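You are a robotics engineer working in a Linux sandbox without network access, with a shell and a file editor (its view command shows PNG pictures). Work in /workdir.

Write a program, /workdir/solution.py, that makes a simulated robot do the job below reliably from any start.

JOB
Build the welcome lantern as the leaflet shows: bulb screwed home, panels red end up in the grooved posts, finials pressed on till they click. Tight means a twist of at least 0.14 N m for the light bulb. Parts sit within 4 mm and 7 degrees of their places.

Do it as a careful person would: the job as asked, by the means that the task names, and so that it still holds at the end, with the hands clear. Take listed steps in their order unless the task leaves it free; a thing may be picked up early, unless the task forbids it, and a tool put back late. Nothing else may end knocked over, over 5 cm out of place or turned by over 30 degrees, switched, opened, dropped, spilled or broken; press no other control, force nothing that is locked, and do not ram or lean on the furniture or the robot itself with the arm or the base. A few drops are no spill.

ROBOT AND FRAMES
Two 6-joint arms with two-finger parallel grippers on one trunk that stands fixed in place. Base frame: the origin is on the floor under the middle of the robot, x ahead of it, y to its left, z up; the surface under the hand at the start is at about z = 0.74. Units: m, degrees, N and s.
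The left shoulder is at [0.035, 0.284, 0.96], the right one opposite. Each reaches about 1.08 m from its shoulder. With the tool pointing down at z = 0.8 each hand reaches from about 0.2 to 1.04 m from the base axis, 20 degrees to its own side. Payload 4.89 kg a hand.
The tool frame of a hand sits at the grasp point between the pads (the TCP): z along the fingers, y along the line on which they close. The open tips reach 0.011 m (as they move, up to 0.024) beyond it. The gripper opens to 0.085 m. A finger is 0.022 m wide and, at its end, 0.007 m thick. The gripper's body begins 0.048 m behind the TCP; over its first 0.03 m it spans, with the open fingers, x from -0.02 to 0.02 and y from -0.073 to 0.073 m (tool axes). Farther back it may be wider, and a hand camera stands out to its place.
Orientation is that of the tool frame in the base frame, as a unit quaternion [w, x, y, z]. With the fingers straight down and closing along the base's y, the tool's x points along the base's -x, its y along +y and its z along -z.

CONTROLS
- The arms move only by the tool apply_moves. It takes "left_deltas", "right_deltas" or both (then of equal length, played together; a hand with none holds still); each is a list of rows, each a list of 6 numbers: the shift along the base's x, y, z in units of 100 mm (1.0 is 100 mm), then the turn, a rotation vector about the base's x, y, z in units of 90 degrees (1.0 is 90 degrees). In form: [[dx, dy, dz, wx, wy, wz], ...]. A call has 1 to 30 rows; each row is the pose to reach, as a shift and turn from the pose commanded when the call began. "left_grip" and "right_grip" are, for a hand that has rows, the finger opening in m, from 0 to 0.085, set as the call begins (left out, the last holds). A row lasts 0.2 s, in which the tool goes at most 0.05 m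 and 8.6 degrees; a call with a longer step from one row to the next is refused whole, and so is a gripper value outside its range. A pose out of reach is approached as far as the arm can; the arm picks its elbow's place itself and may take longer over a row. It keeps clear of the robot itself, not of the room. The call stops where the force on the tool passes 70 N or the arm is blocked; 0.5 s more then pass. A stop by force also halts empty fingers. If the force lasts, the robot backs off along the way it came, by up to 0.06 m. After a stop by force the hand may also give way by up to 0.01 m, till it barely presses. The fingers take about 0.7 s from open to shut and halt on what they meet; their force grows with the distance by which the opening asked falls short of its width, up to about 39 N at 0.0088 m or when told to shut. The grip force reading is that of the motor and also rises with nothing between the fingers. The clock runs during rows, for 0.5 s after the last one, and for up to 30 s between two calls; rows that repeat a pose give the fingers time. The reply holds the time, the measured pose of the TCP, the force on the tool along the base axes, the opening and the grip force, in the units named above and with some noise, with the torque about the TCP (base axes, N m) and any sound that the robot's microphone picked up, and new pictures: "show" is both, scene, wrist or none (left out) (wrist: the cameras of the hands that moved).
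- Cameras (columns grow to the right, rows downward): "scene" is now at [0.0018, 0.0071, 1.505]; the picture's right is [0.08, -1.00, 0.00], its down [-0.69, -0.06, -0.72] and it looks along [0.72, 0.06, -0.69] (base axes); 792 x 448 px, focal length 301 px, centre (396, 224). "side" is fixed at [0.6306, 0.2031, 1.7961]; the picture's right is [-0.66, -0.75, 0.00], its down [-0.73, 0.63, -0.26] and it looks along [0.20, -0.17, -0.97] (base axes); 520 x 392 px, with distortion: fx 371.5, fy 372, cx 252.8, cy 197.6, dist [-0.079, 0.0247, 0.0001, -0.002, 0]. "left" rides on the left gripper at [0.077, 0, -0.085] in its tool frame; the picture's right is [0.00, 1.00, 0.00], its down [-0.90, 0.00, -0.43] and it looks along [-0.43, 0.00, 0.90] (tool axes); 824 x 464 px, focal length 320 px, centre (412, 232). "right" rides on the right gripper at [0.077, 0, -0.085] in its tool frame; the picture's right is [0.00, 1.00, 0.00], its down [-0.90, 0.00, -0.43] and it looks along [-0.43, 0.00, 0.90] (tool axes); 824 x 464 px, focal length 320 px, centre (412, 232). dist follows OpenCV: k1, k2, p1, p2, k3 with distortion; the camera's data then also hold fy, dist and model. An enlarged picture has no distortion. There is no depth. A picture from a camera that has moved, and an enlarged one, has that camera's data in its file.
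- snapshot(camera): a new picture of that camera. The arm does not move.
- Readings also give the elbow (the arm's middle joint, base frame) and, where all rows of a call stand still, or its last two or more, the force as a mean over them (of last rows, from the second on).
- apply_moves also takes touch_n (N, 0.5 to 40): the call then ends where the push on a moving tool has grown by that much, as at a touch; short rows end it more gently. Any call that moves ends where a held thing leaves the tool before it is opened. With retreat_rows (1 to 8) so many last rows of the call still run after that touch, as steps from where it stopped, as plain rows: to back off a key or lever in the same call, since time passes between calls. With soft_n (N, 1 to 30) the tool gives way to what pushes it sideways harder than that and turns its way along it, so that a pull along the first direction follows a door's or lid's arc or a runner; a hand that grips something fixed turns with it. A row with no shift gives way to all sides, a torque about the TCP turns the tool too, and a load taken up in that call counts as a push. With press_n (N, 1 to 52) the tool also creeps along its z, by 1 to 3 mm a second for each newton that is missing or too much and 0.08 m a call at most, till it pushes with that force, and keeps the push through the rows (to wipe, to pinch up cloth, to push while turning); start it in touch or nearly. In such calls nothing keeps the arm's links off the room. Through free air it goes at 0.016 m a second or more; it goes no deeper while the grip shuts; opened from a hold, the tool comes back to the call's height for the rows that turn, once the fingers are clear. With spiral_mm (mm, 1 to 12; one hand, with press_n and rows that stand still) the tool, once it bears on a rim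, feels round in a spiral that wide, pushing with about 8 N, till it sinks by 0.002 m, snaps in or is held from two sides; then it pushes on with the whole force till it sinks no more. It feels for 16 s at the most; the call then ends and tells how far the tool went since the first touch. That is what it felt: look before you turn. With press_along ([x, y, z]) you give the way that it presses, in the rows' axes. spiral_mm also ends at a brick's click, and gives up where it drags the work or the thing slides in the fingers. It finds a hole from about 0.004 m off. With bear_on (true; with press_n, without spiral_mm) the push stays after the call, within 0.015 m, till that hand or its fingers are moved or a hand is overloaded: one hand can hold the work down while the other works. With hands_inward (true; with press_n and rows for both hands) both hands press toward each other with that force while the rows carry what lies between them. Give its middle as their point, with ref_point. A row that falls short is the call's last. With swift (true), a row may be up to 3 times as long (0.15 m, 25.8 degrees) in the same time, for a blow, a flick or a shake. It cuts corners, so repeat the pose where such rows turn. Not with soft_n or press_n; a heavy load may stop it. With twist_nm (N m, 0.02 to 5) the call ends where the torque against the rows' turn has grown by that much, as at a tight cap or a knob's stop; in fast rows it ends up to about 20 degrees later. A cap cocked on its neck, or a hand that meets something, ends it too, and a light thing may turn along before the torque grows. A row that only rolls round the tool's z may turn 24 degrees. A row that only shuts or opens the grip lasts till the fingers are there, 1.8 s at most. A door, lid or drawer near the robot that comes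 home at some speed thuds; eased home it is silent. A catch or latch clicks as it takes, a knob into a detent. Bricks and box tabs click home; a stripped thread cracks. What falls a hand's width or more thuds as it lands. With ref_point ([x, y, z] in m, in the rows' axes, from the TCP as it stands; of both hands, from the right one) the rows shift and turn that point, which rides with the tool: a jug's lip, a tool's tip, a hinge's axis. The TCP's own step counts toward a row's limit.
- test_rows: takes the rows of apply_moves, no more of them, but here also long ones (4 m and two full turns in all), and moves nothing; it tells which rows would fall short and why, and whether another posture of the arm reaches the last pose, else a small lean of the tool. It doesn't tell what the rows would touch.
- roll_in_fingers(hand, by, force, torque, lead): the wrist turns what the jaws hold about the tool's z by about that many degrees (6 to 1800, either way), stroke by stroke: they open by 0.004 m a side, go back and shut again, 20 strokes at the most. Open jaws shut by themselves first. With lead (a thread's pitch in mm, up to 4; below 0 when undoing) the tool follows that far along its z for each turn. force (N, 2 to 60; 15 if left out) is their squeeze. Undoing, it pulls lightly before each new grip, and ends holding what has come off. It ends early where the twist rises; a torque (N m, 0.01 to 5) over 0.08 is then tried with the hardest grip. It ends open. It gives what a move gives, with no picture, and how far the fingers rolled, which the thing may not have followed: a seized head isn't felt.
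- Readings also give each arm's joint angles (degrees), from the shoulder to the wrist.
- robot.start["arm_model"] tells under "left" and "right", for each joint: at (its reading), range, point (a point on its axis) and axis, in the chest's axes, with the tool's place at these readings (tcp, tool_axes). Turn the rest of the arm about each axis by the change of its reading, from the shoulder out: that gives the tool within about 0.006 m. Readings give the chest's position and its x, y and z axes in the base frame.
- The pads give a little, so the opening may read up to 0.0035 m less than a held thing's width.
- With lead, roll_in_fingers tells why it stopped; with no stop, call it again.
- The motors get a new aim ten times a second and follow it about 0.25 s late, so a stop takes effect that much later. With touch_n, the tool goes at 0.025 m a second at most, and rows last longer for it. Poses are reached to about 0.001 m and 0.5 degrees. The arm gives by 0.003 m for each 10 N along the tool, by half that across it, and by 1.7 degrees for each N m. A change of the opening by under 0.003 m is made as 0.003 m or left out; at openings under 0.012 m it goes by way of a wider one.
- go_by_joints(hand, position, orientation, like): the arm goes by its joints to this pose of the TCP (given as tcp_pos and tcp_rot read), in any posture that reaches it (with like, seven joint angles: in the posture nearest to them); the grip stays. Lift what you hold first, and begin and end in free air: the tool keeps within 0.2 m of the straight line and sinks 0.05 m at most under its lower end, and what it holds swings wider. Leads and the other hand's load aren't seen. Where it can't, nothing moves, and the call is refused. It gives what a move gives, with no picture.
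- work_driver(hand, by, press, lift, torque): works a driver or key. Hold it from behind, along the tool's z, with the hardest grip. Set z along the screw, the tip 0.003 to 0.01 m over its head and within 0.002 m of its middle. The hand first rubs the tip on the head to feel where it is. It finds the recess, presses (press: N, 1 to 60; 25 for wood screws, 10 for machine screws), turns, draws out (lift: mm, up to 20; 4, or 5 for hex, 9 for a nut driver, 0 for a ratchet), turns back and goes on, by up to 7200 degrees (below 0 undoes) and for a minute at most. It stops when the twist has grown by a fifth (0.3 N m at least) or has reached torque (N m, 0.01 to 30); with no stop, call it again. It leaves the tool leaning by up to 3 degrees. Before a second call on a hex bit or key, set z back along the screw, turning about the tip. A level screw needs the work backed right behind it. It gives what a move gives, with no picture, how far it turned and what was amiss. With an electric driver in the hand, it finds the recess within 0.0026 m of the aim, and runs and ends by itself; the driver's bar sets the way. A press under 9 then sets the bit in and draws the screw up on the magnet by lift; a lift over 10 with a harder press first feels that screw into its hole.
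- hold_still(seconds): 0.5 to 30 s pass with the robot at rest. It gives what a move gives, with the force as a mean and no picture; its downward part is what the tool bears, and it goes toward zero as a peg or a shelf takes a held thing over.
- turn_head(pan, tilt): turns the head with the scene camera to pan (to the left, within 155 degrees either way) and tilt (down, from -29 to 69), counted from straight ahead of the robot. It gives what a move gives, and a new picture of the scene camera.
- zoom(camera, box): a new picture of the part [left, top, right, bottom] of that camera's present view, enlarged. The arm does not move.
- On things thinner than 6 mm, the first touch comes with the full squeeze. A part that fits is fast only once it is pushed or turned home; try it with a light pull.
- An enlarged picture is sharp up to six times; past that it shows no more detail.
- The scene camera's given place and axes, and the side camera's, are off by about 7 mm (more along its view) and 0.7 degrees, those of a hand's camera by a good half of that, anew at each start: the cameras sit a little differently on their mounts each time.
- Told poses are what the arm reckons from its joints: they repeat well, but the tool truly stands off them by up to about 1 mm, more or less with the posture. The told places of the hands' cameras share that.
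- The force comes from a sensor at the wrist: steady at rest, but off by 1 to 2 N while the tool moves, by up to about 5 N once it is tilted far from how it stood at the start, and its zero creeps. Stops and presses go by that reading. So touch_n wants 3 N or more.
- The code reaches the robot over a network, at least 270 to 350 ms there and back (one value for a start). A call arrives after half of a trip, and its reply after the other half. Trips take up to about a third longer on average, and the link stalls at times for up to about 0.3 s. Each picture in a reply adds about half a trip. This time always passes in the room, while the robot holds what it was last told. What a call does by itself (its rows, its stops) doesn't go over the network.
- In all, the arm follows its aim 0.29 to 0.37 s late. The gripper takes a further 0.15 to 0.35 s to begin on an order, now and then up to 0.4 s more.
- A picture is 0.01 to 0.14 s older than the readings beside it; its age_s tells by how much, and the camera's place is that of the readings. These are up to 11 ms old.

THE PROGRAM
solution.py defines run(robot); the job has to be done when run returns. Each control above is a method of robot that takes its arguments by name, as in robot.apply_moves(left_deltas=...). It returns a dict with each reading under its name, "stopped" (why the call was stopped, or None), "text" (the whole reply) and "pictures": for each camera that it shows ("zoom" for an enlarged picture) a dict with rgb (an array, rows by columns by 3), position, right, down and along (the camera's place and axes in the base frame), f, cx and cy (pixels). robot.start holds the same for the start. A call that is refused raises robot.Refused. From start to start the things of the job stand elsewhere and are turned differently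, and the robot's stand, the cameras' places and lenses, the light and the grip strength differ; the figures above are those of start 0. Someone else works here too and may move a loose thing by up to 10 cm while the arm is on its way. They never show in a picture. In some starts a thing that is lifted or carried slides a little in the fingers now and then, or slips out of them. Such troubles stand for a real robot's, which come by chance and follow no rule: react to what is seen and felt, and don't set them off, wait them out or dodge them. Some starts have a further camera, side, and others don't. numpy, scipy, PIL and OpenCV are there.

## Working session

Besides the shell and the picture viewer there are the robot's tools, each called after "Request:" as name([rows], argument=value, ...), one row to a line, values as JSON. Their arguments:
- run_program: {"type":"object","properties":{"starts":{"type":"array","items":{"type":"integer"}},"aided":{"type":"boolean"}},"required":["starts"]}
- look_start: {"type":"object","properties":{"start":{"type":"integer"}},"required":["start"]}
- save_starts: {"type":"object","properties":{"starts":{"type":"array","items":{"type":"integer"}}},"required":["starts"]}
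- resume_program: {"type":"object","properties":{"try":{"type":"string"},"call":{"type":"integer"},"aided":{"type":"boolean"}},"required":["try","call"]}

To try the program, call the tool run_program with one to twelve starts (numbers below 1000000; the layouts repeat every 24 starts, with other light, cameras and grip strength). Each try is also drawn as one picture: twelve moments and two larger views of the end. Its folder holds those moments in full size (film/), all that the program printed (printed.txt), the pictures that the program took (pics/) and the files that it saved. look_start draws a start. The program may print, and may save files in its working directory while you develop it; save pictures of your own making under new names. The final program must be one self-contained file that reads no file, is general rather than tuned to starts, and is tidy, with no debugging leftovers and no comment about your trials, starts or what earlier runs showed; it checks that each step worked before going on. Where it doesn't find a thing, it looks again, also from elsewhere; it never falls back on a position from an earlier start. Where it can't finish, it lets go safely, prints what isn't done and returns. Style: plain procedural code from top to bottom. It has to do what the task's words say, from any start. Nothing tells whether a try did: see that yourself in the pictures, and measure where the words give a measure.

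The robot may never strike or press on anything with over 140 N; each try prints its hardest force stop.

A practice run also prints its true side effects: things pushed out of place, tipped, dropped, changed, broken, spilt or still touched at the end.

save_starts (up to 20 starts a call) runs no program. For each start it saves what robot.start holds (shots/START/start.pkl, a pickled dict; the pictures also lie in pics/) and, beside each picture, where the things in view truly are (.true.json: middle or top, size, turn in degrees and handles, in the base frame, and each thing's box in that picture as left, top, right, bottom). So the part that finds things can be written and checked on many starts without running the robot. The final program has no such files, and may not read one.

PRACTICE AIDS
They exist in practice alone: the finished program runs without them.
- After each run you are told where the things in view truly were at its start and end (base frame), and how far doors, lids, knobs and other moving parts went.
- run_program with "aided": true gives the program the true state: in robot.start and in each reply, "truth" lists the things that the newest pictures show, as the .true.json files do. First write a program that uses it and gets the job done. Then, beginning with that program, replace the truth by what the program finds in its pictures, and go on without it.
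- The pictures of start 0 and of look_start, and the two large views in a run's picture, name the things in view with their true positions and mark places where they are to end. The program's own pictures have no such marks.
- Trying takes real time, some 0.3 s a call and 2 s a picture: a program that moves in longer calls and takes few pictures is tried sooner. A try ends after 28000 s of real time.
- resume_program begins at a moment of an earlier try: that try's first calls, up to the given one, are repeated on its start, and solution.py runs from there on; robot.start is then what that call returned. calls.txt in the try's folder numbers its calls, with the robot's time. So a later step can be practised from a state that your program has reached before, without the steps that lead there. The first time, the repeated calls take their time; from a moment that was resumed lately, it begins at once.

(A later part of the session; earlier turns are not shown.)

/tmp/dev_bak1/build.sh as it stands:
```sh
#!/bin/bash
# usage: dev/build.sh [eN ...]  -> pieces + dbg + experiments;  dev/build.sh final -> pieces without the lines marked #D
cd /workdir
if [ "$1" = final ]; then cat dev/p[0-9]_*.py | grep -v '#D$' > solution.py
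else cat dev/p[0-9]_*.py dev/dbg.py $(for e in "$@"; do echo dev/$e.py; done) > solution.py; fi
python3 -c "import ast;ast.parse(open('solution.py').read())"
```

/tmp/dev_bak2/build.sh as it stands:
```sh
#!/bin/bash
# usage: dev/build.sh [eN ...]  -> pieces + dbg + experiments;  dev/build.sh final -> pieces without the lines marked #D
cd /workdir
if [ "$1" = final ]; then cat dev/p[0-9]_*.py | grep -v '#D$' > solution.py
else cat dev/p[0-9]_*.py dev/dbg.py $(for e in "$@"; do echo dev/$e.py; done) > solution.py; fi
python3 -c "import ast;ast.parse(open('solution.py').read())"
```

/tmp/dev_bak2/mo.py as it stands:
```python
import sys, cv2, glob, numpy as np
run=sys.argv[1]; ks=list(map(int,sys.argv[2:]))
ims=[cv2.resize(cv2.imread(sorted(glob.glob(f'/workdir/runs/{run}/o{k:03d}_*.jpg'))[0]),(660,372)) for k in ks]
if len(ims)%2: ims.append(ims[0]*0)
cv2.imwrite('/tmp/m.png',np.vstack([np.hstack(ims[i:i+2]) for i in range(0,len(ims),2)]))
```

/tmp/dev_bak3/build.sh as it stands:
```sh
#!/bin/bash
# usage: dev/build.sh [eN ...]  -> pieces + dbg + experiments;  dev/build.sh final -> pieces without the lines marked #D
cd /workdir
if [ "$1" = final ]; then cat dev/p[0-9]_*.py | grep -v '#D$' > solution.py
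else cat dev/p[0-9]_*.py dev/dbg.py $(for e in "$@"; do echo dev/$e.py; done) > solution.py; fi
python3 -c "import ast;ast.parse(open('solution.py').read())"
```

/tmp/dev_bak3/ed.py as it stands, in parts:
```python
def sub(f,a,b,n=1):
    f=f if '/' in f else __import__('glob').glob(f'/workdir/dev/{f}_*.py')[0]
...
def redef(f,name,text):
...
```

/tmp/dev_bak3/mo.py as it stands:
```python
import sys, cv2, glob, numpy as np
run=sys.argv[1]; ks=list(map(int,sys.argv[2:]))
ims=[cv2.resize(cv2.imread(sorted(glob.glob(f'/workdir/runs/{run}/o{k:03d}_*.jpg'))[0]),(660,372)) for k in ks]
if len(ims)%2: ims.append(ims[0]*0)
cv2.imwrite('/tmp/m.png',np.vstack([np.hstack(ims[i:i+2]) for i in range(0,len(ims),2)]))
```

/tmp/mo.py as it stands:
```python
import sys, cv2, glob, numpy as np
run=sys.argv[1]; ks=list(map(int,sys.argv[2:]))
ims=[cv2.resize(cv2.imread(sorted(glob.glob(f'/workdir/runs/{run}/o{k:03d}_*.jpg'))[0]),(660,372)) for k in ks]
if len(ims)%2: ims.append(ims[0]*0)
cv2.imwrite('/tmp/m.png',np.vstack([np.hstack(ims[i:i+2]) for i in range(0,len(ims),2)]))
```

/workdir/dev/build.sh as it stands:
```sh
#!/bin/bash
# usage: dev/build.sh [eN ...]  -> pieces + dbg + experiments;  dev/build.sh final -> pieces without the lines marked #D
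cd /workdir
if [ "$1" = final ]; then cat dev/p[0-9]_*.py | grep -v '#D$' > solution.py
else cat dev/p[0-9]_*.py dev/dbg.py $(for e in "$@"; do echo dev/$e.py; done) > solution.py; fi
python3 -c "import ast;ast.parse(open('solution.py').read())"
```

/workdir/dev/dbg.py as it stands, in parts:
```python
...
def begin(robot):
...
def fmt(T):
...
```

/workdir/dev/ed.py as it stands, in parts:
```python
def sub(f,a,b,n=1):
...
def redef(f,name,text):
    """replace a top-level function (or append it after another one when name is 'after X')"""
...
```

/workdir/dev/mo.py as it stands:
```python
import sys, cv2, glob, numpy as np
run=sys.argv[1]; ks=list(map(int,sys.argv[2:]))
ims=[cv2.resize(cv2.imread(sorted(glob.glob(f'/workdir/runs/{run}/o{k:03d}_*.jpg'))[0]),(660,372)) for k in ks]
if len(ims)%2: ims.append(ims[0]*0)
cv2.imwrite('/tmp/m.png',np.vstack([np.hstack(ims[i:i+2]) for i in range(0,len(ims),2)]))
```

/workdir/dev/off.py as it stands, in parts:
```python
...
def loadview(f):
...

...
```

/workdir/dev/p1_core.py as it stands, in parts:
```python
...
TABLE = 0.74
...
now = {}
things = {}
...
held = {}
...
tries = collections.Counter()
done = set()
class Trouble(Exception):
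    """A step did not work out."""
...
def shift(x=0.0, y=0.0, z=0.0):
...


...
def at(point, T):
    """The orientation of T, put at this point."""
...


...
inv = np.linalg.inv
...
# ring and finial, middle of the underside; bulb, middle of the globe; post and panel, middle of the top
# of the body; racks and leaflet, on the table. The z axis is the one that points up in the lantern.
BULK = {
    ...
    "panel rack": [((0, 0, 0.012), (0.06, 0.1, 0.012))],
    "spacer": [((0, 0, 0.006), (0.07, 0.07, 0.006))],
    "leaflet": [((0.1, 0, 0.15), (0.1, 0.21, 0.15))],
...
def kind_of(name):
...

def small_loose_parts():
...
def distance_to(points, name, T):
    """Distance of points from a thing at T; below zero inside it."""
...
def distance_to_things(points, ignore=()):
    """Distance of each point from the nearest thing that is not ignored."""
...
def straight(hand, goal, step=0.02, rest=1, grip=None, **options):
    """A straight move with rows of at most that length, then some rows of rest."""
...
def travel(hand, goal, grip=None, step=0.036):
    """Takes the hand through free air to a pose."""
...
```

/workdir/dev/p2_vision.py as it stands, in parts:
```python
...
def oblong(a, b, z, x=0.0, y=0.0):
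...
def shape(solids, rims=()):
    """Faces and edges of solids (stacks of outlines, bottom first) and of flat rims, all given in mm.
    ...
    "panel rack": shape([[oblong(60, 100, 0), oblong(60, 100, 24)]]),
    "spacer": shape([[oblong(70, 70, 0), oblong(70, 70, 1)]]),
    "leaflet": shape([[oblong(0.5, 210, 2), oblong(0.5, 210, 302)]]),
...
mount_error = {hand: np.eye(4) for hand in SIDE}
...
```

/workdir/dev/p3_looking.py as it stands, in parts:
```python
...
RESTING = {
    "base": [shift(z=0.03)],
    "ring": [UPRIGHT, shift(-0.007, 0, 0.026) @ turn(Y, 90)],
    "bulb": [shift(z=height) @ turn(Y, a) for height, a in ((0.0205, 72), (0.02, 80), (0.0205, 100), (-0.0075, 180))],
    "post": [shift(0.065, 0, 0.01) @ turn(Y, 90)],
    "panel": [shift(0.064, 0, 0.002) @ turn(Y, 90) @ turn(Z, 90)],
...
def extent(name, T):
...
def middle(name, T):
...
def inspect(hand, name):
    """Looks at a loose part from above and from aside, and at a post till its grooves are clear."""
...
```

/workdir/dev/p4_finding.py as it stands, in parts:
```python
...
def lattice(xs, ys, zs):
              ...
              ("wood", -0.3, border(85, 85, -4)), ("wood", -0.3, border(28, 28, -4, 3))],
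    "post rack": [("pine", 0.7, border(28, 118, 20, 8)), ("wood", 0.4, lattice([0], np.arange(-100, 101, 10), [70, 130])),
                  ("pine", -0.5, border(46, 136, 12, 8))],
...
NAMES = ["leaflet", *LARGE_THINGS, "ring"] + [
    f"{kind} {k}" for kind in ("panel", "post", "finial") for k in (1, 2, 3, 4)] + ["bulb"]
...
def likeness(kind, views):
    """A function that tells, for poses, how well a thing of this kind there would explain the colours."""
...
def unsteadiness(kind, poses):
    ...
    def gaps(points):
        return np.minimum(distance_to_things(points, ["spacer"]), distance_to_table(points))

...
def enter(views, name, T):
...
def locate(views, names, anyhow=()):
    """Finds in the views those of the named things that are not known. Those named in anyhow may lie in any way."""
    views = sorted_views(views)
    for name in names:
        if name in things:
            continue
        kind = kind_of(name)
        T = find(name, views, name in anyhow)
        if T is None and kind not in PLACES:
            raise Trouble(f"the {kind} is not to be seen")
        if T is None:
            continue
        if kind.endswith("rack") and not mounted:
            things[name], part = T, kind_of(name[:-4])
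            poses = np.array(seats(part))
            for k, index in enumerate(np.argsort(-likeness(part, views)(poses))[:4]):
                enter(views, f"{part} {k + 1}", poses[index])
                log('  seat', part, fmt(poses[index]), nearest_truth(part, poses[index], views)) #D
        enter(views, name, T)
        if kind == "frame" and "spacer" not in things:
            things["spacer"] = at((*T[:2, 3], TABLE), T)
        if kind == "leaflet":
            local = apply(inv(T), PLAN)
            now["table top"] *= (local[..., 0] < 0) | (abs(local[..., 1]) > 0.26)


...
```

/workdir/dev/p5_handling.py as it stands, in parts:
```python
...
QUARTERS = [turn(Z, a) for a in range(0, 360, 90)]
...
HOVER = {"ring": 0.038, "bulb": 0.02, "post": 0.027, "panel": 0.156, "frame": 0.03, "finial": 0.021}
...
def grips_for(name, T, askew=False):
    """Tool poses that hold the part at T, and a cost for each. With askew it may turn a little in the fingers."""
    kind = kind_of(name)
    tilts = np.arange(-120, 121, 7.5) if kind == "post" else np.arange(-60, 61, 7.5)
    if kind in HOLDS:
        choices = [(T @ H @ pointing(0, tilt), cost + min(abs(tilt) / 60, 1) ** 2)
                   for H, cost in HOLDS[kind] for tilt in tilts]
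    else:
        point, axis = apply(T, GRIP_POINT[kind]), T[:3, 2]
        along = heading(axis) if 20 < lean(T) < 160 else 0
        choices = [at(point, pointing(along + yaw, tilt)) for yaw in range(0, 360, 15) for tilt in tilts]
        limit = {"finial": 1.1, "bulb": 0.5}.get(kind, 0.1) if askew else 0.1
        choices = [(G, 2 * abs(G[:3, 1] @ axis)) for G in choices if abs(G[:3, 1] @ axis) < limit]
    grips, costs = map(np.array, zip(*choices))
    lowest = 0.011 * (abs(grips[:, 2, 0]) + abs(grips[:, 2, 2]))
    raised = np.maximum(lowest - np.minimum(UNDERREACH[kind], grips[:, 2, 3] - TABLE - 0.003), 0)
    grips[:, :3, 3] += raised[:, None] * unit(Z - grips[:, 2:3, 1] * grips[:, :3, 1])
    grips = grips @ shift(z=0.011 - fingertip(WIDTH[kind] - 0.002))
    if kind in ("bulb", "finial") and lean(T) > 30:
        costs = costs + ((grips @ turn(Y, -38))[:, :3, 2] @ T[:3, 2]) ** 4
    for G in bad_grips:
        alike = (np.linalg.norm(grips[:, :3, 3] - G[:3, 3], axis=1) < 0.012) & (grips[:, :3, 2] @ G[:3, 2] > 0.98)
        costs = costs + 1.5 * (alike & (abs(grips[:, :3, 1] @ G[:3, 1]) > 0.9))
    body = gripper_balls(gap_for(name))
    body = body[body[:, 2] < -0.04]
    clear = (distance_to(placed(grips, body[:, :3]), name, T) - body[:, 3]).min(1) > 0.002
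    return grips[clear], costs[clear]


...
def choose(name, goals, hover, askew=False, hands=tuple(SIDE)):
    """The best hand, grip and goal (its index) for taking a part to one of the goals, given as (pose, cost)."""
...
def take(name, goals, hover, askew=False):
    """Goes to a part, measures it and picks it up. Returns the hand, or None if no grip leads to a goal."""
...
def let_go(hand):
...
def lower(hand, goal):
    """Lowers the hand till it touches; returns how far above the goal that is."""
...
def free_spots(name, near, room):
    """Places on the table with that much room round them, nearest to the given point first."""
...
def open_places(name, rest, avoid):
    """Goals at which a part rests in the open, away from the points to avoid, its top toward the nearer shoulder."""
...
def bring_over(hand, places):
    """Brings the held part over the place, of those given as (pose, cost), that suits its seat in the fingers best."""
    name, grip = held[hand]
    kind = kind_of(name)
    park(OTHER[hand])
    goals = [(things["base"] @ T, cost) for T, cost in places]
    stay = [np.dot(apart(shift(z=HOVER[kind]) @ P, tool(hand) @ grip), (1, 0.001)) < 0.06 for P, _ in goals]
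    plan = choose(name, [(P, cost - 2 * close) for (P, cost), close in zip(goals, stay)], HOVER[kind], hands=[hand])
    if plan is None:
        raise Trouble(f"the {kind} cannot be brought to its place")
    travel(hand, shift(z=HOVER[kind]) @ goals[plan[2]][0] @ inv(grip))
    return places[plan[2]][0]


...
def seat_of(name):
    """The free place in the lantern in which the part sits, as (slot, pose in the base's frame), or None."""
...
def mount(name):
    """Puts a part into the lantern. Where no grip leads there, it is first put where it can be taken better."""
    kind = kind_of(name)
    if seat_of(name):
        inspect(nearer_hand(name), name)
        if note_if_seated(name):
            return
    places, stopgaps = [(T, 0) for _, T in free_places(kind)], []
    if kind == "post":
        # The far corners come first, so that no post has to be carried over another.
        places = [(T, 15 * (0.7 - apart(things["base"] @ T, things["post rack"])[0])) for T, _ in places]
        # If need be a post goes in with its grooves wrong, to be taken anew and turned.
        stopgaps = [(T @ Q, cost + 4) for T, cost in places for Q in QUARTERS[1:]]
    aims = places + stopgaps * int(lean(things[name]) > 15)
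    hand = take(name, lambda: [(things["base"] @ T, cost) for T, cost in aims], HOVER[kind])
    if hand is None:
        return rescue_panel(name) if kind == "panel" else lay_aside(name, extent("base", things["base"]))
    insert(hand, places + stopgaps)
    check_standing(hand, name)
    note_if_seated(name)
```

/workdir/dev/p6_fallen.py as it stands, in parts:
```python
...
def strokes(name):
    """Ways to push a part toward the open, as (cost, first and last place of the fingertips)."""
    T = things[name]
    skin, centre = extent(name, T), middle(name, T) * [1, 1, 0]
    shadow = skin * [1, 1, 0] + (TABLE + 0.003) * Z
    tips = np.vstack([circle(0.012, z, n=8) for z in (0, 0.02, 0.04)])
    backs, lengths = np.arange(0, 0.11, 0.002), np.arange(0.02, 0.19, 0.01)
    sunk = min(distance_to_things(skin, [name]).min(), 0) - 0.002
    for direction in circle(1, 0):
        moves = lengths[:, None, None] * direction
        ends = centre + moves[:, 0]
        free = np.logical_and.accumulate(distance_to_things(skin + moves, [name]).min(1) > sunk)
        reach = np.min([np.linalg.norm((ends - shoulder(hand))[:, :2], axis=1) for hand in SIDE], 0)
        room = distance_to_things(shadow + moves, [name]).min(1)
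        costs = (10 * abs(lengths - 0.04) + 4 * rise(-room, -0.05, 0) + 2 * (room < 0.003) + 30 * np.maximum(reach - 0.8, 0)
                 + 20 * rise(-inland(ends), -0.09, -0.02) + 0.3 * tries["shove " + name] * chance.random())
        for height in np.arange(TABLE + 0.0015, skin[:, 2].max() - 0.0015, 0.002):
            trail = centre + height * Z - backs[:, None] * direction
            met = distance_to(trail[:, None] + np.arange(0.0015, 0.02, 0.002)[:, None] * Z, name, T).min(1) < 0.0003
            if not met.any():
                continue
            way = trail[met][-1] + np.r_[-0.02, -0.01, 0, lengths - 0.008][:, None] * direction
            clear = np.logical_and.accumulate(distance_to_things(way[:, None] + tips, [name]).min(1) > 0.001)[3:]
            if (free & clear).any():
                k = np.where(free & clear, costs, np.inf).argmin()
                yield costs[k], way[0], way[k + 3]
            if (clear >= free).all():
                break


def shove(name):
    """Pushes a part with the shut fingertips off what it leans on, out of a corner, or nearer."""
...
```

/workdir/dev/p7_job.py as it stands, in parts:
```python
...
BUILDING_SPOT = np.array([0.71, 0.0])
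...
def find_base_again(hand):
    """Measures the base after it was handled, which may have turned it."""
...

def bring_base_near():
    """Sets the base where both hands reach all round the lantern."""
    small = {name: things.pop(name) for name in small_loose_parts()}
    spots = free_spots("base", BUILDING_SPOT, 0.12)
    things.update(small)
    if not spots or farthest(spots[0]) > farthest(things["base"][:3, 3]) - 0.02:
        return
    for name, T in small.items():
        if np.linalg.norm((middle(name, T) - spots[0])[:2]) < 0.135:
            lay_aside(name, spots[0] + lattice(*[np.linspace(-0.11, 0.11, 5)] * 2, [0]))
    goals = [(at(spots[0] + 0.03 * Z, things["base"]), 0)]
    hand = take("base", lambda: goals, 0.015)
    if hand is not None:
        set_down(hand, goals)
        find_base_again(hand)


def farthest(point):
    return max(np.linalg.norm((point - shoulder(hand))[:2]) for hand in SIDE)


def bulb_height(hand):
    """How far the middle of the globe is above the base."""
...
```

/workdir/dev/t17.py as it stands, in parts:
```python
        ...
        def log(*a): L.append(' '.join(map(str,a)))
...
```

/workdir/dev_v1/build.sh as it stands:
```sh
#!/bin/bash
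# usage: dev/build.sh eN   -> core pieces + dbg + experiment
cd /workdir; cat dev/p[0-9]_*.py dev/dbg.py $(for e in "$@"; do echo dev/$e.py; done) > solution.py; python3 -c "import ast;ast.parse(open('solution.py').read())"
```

```bash
cd /workdir && cp -r dev /tmp/dev_bak4 && cat > /tmp/e.py <<'E'
exec(open('/workdir/dev/ed.py').read())
sub('p1','''"spacer": [((0, 0, 0.006), (0.07, 0.07, 0.006))],''','''"spacer": [((0, 0, 0.005), (0.06, 0.006, 0.005))] + [((x, 0, 0.007), (0.005, 0.06, 0.007)) for x in (-0.058, 0.058)],''')
sub('p1',"racks and leaflet, on the table","racks, spacer and leaflet, on the table")
sub('p2','''shape([[oblong(70, 70, 0), oblong(70, 70, 1)]]),''','''shape([[oblong(a, b, 0, x), oblong(a, b, z, x)] for a, b, z, x in ((53, 6, 8, 0), (5, 60, 14, -58), (5, 60, 14, 58))]),''')
sub('p4','''    "post rack": [("pine", 0.7''','''    "spacer": [("pine", 1, lattice(np.linspace(-30, 30, 7), [-3, 3], [8]))],
    "post rack": [("pine", 0.7''')
sub('p4','''            things["spacer"] = at((*T[:2, 3], TABLE), T)
''','''            poses = at((*T[:2, 3], TABLE), T) @ QUARTERS[:2]
            log('  spacer', likeness('spacer', views)(poses).round(2)) #D
            enter(views, "spacer", poses[likeness("spacer", views)(poses).argmax()])
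''')
sub('p4','distance_to_things(points, ["spacer"])','distance_to_things(points)')
redef('p5','set_down','''
def set_down(hand, goals, leeway=1.0):
    """Puts what the hand holds at one of the goals, unless it touches down higher than the leeway allows."""
    name = held[hand][0]
    plan = choose(name, goals, 0.015, hands=[hand])
    if plan is None:
        raise Trouble(f"there is no place to put the {kind_of(name)} down")
    P = goals[plan[2]][0]
    above = shift(z=0.025 if name == "base" else 0.015) @ P @ inv(held[hand][1])
    travel(hand, above, step=0.02 if name == "base" else 0.036)
    left = lower(hand, P @ inv(held[hand][1]))
    log('   set down', name, fmt(P), 'left', round(left, 4)) #D
    if left > leeway:
        straight(hand, shift(z=0.01) @ above, 0.006)
        raise Trouble(f"something lies under the {kind_of(name)}")
    let_go(hand)
    things[name] = P
''')
redef('p5','lay_aside','''
def caught_in_frame(name):
    """Whether a small part lies in the window of the loose frame."""
    if name not in small_loose_parts() or "frame" not in things or "frame" in mounted:
        return False
    x, y, z = middle(name, inv(things["frame"]) @ things[name])
    return max(abs(x), abs(y)) < 0.045 and z < 0.012


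def lay_aside(name, avoid):
    """Lays a loose part in the open. If it cannot be taken, it is freed from the frame or pushed toward the open."""
    rests = {"frame": RESTING["frame"][1:], "finial": RESTING["finial"]}.get(kind_of(name), RESTING[kind_of(name)][:1])
    goals = [goal for rest in rests for goal in open_places(name, rest, avoid)]
    hand = take(name, lambda: goals, 0.015, askew=True)
    if hand is not None:
        set_down(hand, goals)
    elif caught_in_frame(name):
        lay_aside("frame", avoid)
    else:
        shove(name)
''')
sub('p5','''    if seat_of(name):
        inspect(nearer''','''    lantern = extent("base", things["base"])
    if tries[name] > 3 and caught_in_frame(name):
        return lay_aside("frame", lantern)
    if seat_of(name):
        inspect(nearer''')
sub('p5','''lay_aside(name, extent("base", things["base"]))''','''lay_aside(name, lantern)''')
sub('p5','''[(P, cost - 2 * close) for (P, cost), close in zip(goals, stay)], HOVER[kind], hands=[hand])''','''[(slack @ P, cost - 2 * close) for (P, cost), close in zip(goals, stay)], HOVER[kind], hands=[hand])''')
sub('p5','''    stay = [np.dot''','''    slack = shift(z=0.0035 if kind == "finial" else 0)
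    stay = [np.dot''')
redef('p7','bring_base_near','''
def bring_base_near():
    """Sets the base where both hands reach all round the lantern."""
    small = {name: things.pop(name) for name in small_loose_parts()}
    spots = free_spots("base", BUILDING_SPOT, 0.12)
    things.update(small)
    if not spots or farthest(spots[0]) > farthest(things["base"][:3, 3]) - 0.02:
        return

    def in_the_way(name):
        return name not in things or np.linalg.norm((middle(name, things[name]) - spots[0])[:2]) < 0.135

    for name in filter(in_the_way, small):
        lay_aside(name, spots[0] + lattice(*[np.linspace(-0.11, 0.11, 5)] * 2, [0]))
    if any(map(in_the_way, small)):
        raise Trouble("the spot for the base may not be clear yet")
    goals = [(at(spots[0] + 0.03 * Z, things["base"]), 0)]
    hand = take("base", lambda: goals, 0.025)
    if hand is not None:
        set_down(hand, goals, 0.006)
        find_base_again(hand)
''')
E
python /tmp/e.py && dev/build.sh && cat dev/t17.py dev/par.sh && grep -h "set down base" runs/03[13]_*/log.txt | awk '{print $NF}' | tr '\n' ' '
```

```text
exec(open('/workdir/dev/lost.py').read())
V=os.environ.get('V')
for a in sys.argv[1:]:
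    run,*only=a.split(':')
    for g,state,files in cases(run):
        if only and str(g) not in only: continue
        vs,tr=setup(state,files); t0=time.time()
        lost=[n for n in NAMES if n not in things]
        name=lost[-1]; kind=kind_of(name); ts=unmatched(kind,tr); L=[]
        def log(*a): L.append(' '.join(map(str,a)))
        T=find(name,sorted_views(vs),True)
        t=min(ts,key=lambda t:np.linalg.norm(middle(kind,T)-t['centre'])) if ts and T is not None else None
        bad=t is None or np.linalg.norm(middle(kind,T)-t['centre'])>(.004 if kind!='bulb' else .017) or kind!='bulb' and min(abs(lean(T)-t['tilt']),abs(180-lean(T)-t['tilt'])+99*(kind in('post','finial')))>(6 if kind!='finial' else 15)
        print('BAD' if bad else 'ok ',run,g,L[-1] if L else None,'%.0fs'%(time.time()-t0),flush=True)
        if bad or V: print('     truth',[(np.round(t['centre'],3).tolist(),int(t['yaw']),t['tilt']) for t in ts]); print('\n'.join(L[:-1]))
#!/bin/bash
# usage: dev/par.sh script.py args...  (splits args over two processes)
s=$1; shift; a=(); b=(); i=0
for x in "$@"; do if (( i % 2 )); then b+=($x); else a+=($x); fi; i=$((i+1)); done
export OMP_NUM_THREADS=1
python3 $s "${a[@]}" > /tmp/a.txt 2>&1 & python3 $s "${b[@]}" > /tmp/b.txt 2>&1; wait; cat /tmp/a.txt /tmp/b.txt
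0.0 0.0001 0.0003 -0.0001 0.0 0.0005 0.0 0.0004 0.0003 0.0006 -0.0001 0.0 -0.0001 0.0001 0.0008 0.0004 0.0131 0.002 0.0008 -0.0 0.0002 0.0008 0.0004 
```

```bash
cd /workdir && cat > dev/t26.py <<'E'
exec(open('/workdir/dev/off.py').read())
for run in sys.argv[1:]:
    vs=[loadview(f) for f in sorted(glob.glob(f'/workdir/runs/{run}/v*survey.pkl'))][:6]
    later=[loadview(f) for f in sorted(glob.glob(f'/workdir/runs/{run}/v*.pkl'))[6:40]]
    for v in later: mount_error[v['hand']]=inv(v['told'])@v['pose']
    things.clear(); L=[]
    def log(*a): L.append(' '.join(map(str,a)))
    locate(vs,NAMES)
    print(run,[l for l in L if 'spacer' in l],len(things),[l.split('merit')[-1].strip() for l in L if 'found' in l and 'merit' in l],flush=True)
E
dev/par.sh dev/t26.py $(cd runs; ls -d 033_*); cat dev/e16.py
```

```text
033_start144 ['  spacer [0.68 0.31]'] 20 ['0.54', '0.74', '0.85', '0.84', '0.83', '0.80', '0.67']
033_start146 ['  spacer [0.81 0.33]'] 20 ['0.62', '0.83', '0.85', '0.84', '0.84', '0.80', '0.72']
033_start148 ['  spacer [0.33 0.75]'] 20 ['0.53', '0.85', '0.82', '0.82', '0.81', '0.78', '0.64']
033_start150 ['  spacer [0.36 0.86]'] 20 ['0.57', '0.90', '0.83', '0.83', '0.81', '0.80', '0.65']
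033_start152 ['  spacer [0.31 0.75]'] 20 ['0.43', '0.79', '0.85', '0.85', '0.84', '0.81', '0.51']
033_start154 ['  spacer [0.86 0.31]'] 20 ['0.62', '0.80', '0.84', '0.83', '0.82', '0.79', '0.69']
033_start145 ['  spacer [0.29 0.75]'] 20 ['0.52', '0.89', '0.85', '0.83', '0.82', '0.81', '0.68']
033_start147 ['  spacer [0.32 0.86]'] 20 ['0.57', '0.89', '0.85', '0.84', '0.82', '0.81', '0.70']
033_start149 ['  spacer [0.83 0.33]'] 20 ['0.60', '0.48', '0.84', '0.83', '0.81', '0.80', '0.62']
033_start151 ['  spacer [0.33 0.86]'] 20 ['0.57', '0.86', '0.85', '0.84', '0.81', '0.78', '0.74']
033_start153 ['  spacer [0.87 0.36]'] 20 ['0.59', '0.74', '0.83', '0.83', '0.82', '0.78', '0.68']
033_start155 ['  spacer [0.82 0.32]'] 20 ['0.55', '0.90', '0.83', '0.83', '0.80', '0.79', '0.72']
# resume from one of these states (picked by the robot's time) and stop when the next kind comes up
STATES = ['031_start128/state_705']
_run, _next_step = run, next_step
def run(robot):
    global RESUME
    RESUME = min((f'/workdir/runs/{s}.pkl' for s in STATES), key=lambda p: abs(pickle.load(open(p, 'rb'))['t'] - robot.start['t']))
    log('RESUME', RESUME, robot.start['t']); _run(robot)
def next_step(last):
    kind = now.setdefault('until', now.get('turn')); step = _next_step(last)
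    return step if now.get('turn') == kind else None
```

```bash
cd /workdir && cat > dev/e19.py <<'E'
RESUME = '/workdir/runs/033_start149/state_219.pkl'
_load_state = load_state
def load_state(robot, path):
    _load_state(robot, path) if 'base' in pickle.load(open(path, 'rb'))['things'] else None
    if 'base' not in things:
        begin(robot); s = pickle.load(open(path, 'rb'))
        for k in ('things', 'mounted', 'held', 'mount_error'): globals()[k].update(s[k])
        now.update(s['now']); done.update(s['done'])
    del things['frame'], things['spacer']
class Stop(Exception): pass
def insert(hand, places): raise Stop
_run = run
def run(robot):
    try: _run(robot)
    except Stop: print('held', list(held))
E
dev/build.sh e19
```

```text
(no output)
```

Request:
resume_program(try="033_start149", call=219, aided=true)

```text
start 149: the program ran to its end; ended at 976 s after 106 calls; force stops 0; side effects: wl ring is still touched; picture: runs/034_start149/film.png
truly, at the start (base frame, m): lantern base middle [0.717, 0.118, 0.768], turned -84.0 degrees; brass ring middle [0.607, 0.375, 0.747], turned 5.0 degrees; grooved post middle [0.904, 0.436, 0.828], turned -84.0 degrees; silk panel middle [0.889, -0.069, 0.809], turned -12.0 degrees; grooved post middle [0.909, 0.386, 0.828], turned 6.0 degrees; silk panel middle [0.878, -0.117, 0.809], turned -12.0 degrees; grooved post middle [0.915, 0.336, 0.828], turned -84.0 degrees; silk panel middle [0.868, -0.166, 0.809], turned -12.0 degrees; grooved post middle [0.92, 0.287, 0.828], turned 96.0 degrees; silk panel middle [0.858, -0.21, 0.809], turned -12.0 degrees; top frame middle [0.759, 0.327, 0.758], turned -76.0 degrees; light bulb middle [0.889, 0.059, 0.756], turned -43.0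 degrees; brass finial middle [0.904, 0.162, 0.749], turned -101.0 degrees; brass finial middle [0.989, 0.132, 0.749], turned -75.0 degrees; brass finial middle [0.674, -0.041, 0.749], turned 157.0 degrees; brass finial middle [0.783, -0.319, 0.749], turned -10.0 degrees
truly, at the end (base frame, m): lantern base middle [0.708, 0.0, 0.778], turned -82.0 degrees; brass ring middle [0.784, 0.191, 0.766], turned 39.0 degrees; grooved post middle [0.904, 0.436, 0.828], turned -84.0 degrees; silk panel middle [0.889, -0.069, 0.809], turned -12.0 degrees; grooved post middle [0.909, 0.386, 0.828], turned 6.0 degrees; silk panel middle [0.878, -0.117, 0.809], turned -12.0 degrees; grooved post middle [0.915, 0.336, 0.828], turned -84.0 degrees; silk panel middle [0.868, -0.166, 0.809], turned -12.0 degrees; grooved post middle [0.92, 0.287, 0.828], turned 96.0 degrees; silk panel middle [0.858, -0.21, 0.809], turned -12.0 degrees; top frame middle [0.699, 0.48, 0.744], turned -85.0 degrees; light bulb middle [0.889, 0.059, 0.756], turned -43.0 degrees; brass finial middle [0.904, 0.162, 0.749], turned -101.0 degrees; brass finial middle [0.989, 0.132, 0.749], turned -75.0 degrees; brass finial middle [0.656, -0.05, 0.749], turned -62.0 degrees; brass finial middle [0.783, -0.319, 0.749], turned -10.0 degrees
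ring: the ring is not where it was seen
held ['left']
```

```bash
cd /workdir && grep -v "cand \|still there\|found finial\|found bulb" runs/034_start149/log.txt | cut -c1-190
```

```text
===== search 654.2
  found base (0.708 -0.001 0.770) yaw -82 lean 0>0 score 1.37 err [  0  -1 -10] yaw -82 tilt 8
  found frame (0.759 0.327 0.763) yaw 104 lean 0>154 score 1.62 err [0 0 1] yaw -76 tilt 0
  spacer [0.36 0.63]
  found ring (0.735 0.340 0.768) yaw 55 lean 152>-167 score 1.46 err [1 1 2] yaw 20 tilt 29
===== ring 697.5
  7 t 721 examine ring left (0.734 0.339 0.768) yaw 57 lean 152>-165 share 0.93 err [0 0 2] yaw 20 tilt 29
  8 t 726 examine ring left (0.734 0.339 0.767) yaw 57 lean 151>-165 share 0.93 err [0 0 1] yaw 20 tilt 29
  9 t 730 examine ring left (0.734 0.339 0.767) yaw 57 lean 151>-164 share 0.90 err [0 0 1] yaw 20 tilt 29
 10 t 735 examine ring left (0.734 0.340 0.767) yaw 58 lean 151>-164 share 0.90 err [0 1 1] yaw 20 tilt 29
 11 t 740 examine frame left (0.759 0.327 0.763) yaw 104 lean 0>154 share 0.84 err [0 0 1] yaw -76 tilt 0
 12 t 744 examine frame left (0.759 0.327 0.762) yaw 104 lean 0>4 share 0.92 err [0 0 0] yaw -76 tilt 0
 13 t 749 examine frame left (0.759 0.327 0.762) yaw 104 lean 0>4 share 0.88 err [0 0 0] yaw -76 tilt 0
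   grip frame left (0.773 0.270 0.779) yaw 14 lean 0>4 [0.0001 0.0252]
   closed on frame 0.0328 32.5 [-0.7 -1.   0.1] off [ 0.0003 -0.0004 -0.0002]
   set down frame (0.700 0.480 0.748) yaw 95 lean 0>0 left 0.0001
===== ring 775.2
 14 t 778 examine ring left (0.740 0.340 0.767) yaw 60 lean 151>-162 share 0.40 err [ 0  0 11] yaw 20 tilt 8
 15 t 783 examine ring left (0.739 0.340 0.767) yaw 63 lean 151>-159 share 0.17 err [ 0  0 11] yaw 20 tilt 8
TROUBLE ring the ring is not where it was seen
STATE 47 789.5
===== search 789.5
  found base (0.707 -0.000 0.770) yaw -172 lean 0>0 score 1.36 err [ -1   0 -10] yaw -82 tilt 8
  found ring (0.737 0.338 0.744) yaw 98 lean 9>105 score 1.64 err [0 0 1] yaw 20 tilt 8
===== ring 832.7
 22 t 848 examine ring left (0.736 0.338 0.744) yaw 93 lean 9>101 share 0.89 err [0 0 1] yaw 20 tilt 8
 23 t 853 examine ring left (0.736 0.338 0.744) yaw 94 lean 9>102 share 0.91 err [0 0 1] yaw 20 tilt 8
 24 t 857 examine ring left (0.736 0.338 0.744) yaw 94 lean 9>102 share 0.89 err [0 0 1] yaw 20 tilt 8
 25 t 861 examine ring left (0.736 0.339 0.744) yaw 97 lean 9>105 share 0.90 err [0 1 1] yaw 20 tilt 8
   shove ring left (0.725 0.383 0.776) yaw 15 lean 0>-165 [ 0.045 -0.166  0.   ] went [ 0.044 -0.166  0.   ] None [-0.4  0.3  1.8]
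===== search 889.1
  found base (0.708 -0.001 0.770) yaw 98 lean 0>0 score 1.37 err [  0  -1 -10] yaw -82 tilt 8
  found ring (0.785 0.191 0.746) yaw 117 lean 0>62 score 1.60 err [1 0 1] yaw 39 tilt 0
===== ring 932.6
 32 t 950 examine ring left (0.785 0.190 0.746) yaw 113 lean 0>58 share 0.91 err [ 1 -1  1] yaw 39 tilt 0
 33 t 955 examine ring left (0.784 0.192 0.746) yaw 111 lean 0>57 share 0.88 err [0 1 1] yaw 39 tilt 0
 34 t 961 examine ring left (0.784 0.190 0.746) yaw 116 lean 0>61 share 0.91 err [ 0 -1  1] yaw 39 tilt 0
   grip ring left (0.784 0.190 0.769) yaw 30 lean 0>-150 [0.0023 0.    ]
   closed on ring 0.0473 32.3 [-0.7 -0.2  2.4] off [-0.      0.0004 -0.0002]
```

```bash
cd /workdir && python dev/mo.py 034_start149 22 23 32 33
```

```text
(no output)
```

View /tmp/m.png

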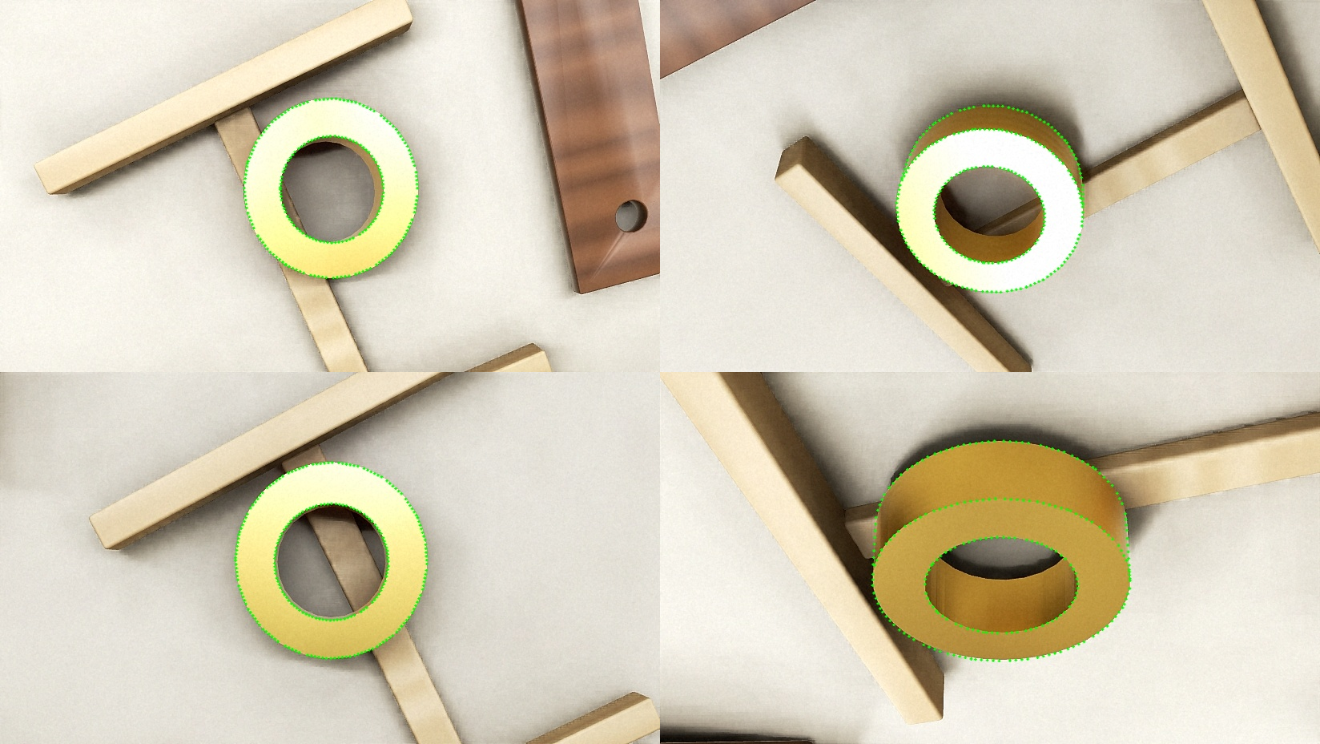

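```bash
cd /workdir && cat > /tmp/e.py <<'E'
exec(open('/workdir/dev/ed.py').read())
sub('p1','((0, 0, 0.005), (0.06, 0.006, 0.005))','((0, 0, 0.0025), (0.06, 0.006, 0.0025))')
sub('p2','(53, 6, 8, 0)','(53, 6, 5, 0)')
sub('p4','[-3, 3], [8]','[-3, 3], [5]')
sub('p5','{"finial": 1.1, "bulb": 0.5}','{"finial": 1.1, "bulb": 0.5, "ring": 0.35}')
sub('p6','''    backs, lengths = np.arange(0, 0.11, 0.002), np.arange(0.02, 0.19, 0.01)
''','''    # The light spacer goes along with what lies on it, so such a part is pushed only a little.
    on_spacer = distance_to(skin - 0.003 * Z, "spacer", things["spacer"]).min() < 0.001
    backs, lengths = np.arange(0, 0.11, 0.002), np.arange(0.02, 0.045 if on_spacer else 0.19, 0.01)
''')
E
python /tmp/e.py; grep -n -A8 "^def extent" dev/p*.py; sed -i 's/033_start149\/state_219/034_start149\/state_47/; s/^    del things\[.frame.\].*$//' dev/e19.py; dev/build.sh e19; grep -n "789.5" runs/034_start149/calls.txt
```

```text
dev/p3_looking.py:24:def extent(name, T):
dev/p3_looking.py-25-    return bulk_balls(name, T)[:, :3]
dev/p3_looking.py-26-
dev/p3_looking.py-27-
dev/p3_looking.py-28-def middle(name, T):
dev/p3_looking.py-29-    return apply(T, BULK[kind_of(name)][0][0])
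dev/p3_looking.py-30-
dev/p3_looking.py-31-
dev/p3_looking.py-32-def viewpoints(hand, point, distance, slants):
266:266 789.5 s hold_still
```

```bash
cd /workdir && cat > /tmp/e.py <<'E'
exec(open('/workdir/dev/ed.py').read())
sub('p6','distance_to(skin - 0.003 * Z, "spacer", things["spacer"]).min() < 0.001','distance_to(extent("spacer", things["spacer"]), name, T).min() < 0.003')
E
python /tmp/e.py; dev/build.sh e19
```

```text
(no output)
```

Request:
resume_program(try="034_start149", call=266, aided=true)

```text
start 149: the program ran to its end; ended at 975 s after 64 calls; force stops 0; side effects: wl ring is still touched; picture: runs/035_start149/film.png
truly, at the start (base frame, m): lantern base middle [0.717, 0.118, 0.768], turned -84.0 degrees; brass ring middle [0.607, 0.375, 0.747], turned 5.0 degrees; grooved post middle [0.904, 0.436, 0.828], turned -84.0 degrees; silk panel middle [0.889, -0.069, 0.809], turned -12.0 degrees; grooved post middle [0.909, 0.386, 0.828], turned 6.0 degrees; silk panel middle [0.878, -0.117, 0.809], turned -12.0 degrees; grooved post middle [0.915, 0.336, 0.828], turned -84.0 degrees; silk panel middle [0.868, -0.166, 0.809], turned -12.0 degrees; grooved post middle [0.92, 0.287, 0.828], turned 96.0 degrees; silk panel middle [0.858, -0.21, 0.809], turned -12.0 degrees; top frame middle [0.759, 0.327, 0.758], turned -76.0 degrees; light bulb middle [0.889, 0.059, 0.756], turned -43.0 degrees; brass finial middle [0.904, 0.162, 0.749], turned -101.0 degrees; brass finial middle [0.989, 0.132, 0.749], turned -75.0 degrees; brass finial middle [0.674, -0.041, 0.749], turned 157.0 degrees; brass finial middle [0.783, -0.319, 0.749], turned -10.0 degrees
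truly, at the end (base frame, m): lantern base middle [0.708, 0.0, 0.778], turned -82.0 degrees; brass ring middle [0.782, 0.24, 0.761], turned 4.0 degrees; grooved post middle [0.904, 0.436, 0.828], turned -84.0 degrees; silk panel middle [0.889, -0.069, 0.809], turned -12.0 degrees; grooved post middle [0.909, 0.386, 0.828], turned 6.0 degrees; silk panel middle [0.878, -0.117, 0.809], turned -12.0 degrees; grooved post middle [0.915, 0.336, 0.828], turned -84.0 degrees; silk panel middle [0.868, -0.166, 0.809], turned -12.0 degrees; grooved post middle [0.92, 0.287, 0.828], turned 96.0 degrees; silk panel middle [0.858, -0.21, 0.809], turned -12.0 degrees; top frame middle [0.699, 0.48, 0.744], turned -85.0 degrees; light bulb middle [0.889, 0.059, 0.756], turned -43.0 degrees; brass finial middle [0.904, 0.162, 0.749], turned -101.0 degrees; brass finial middle [0.989, 0.132, 0.749], turned -75.0 degrees; brass finial middle [0.656, -0.05, 0.749], turned -62.0 degrees; brass finial middle [0.783, -0.319, 0.749], turned -10.0 degrees
held ['left']
```

```bash
cd /workdir && grep -v "cand \|still there\|found finial\|found bulb" runs/035_start149/log.txt | cut -c1-150; dev/build.sh
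```

```text
===== search 789.5
  found base (0.708 -0.003 0.770) yaw 9 lean 0>0 score 1.37 err [  0  -3 -10] yaw -82 tilt 8
  found ring (0.736 0.338 0.745) yaw -22 lean 9>107 score 1.64 err [0 0 2] yaw 20 tilt 8
===== ring 832.7
  7 t 848 examine ring left (0.736 0.338 0.745) yaw -23 lean 9>106 share 0.90 err [0 0 2] yaw 20 tilt 8
  8 t 853 examine ring left (0.736 0.339 0.745) yaw -24 lean 9>106 share 0.87 err [0 2 2] yaw 20 tilt 8
  9 t 857 examine ring left (0.736 0.338 0.745) yaw -24 lean 9>105 share 0.90 err [0 0 2] yaw 20 tilt 8
 10 t 861 examine ring left (0.737 0.340 0.745) yaw -23 lean 9>107 share 0.85 err [0 2 2] yaw 20 tilt 8
 11 t 867 examine ring left (0.735 0.337 0.745) yaw -26 lean 9>103 share 0.92 err [-1 -1  2] yaw 20 tilt 8
   grip ring left (0.734 0.338 0.769) yaw 0 lean 8>180 [0.0027 0.    ]
   closed on ring 0.0455 32.7 [-0.8 -0.7  0.3] off [-0.0002 -0.0001 -0.0004]
   set down ring (0.780 0.240 0.740) yaw -44 lean 0>0 left 0.0015
===== search 892.0
  found base (0.708 -0.000 0.770) yaw 8 lean 0>0 score 1.36 err [  0   0 -10] yaw -82 tilt 8
  found ring (0.785 0.242 0.740) yaw -97 lean 0>0 merit 0.80 err [4 2 0] yaw 4 tilt 0
===== ring 935.3
 18 t 950 examine ring left (0.781 0.240 0.740) yaw -102 lean 0>0 share 0.78 err [0 0 0] yaw 4 tilt 0
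 19 t 955 examine ring left (0.781 0.240 0.741) yaw -102 lean 0>134 share 0.93 err [0 0 1] yaw 4 tilt 0
 20 t 959 examine ring left (0.781 0.240 0.741) yaw -102 lean 0>134 share 0.95 err [0 0 1] yaw 4 tilt 0
   grip ring left (0.781 0.240 0.764) yaw -30 lean 0>150 [0.0007 0.    ]
   closed on ring 0.0473 32.6 [-0.3 -0.6  0.3] off [ 0.0003 -0.0001  0.0005]
```

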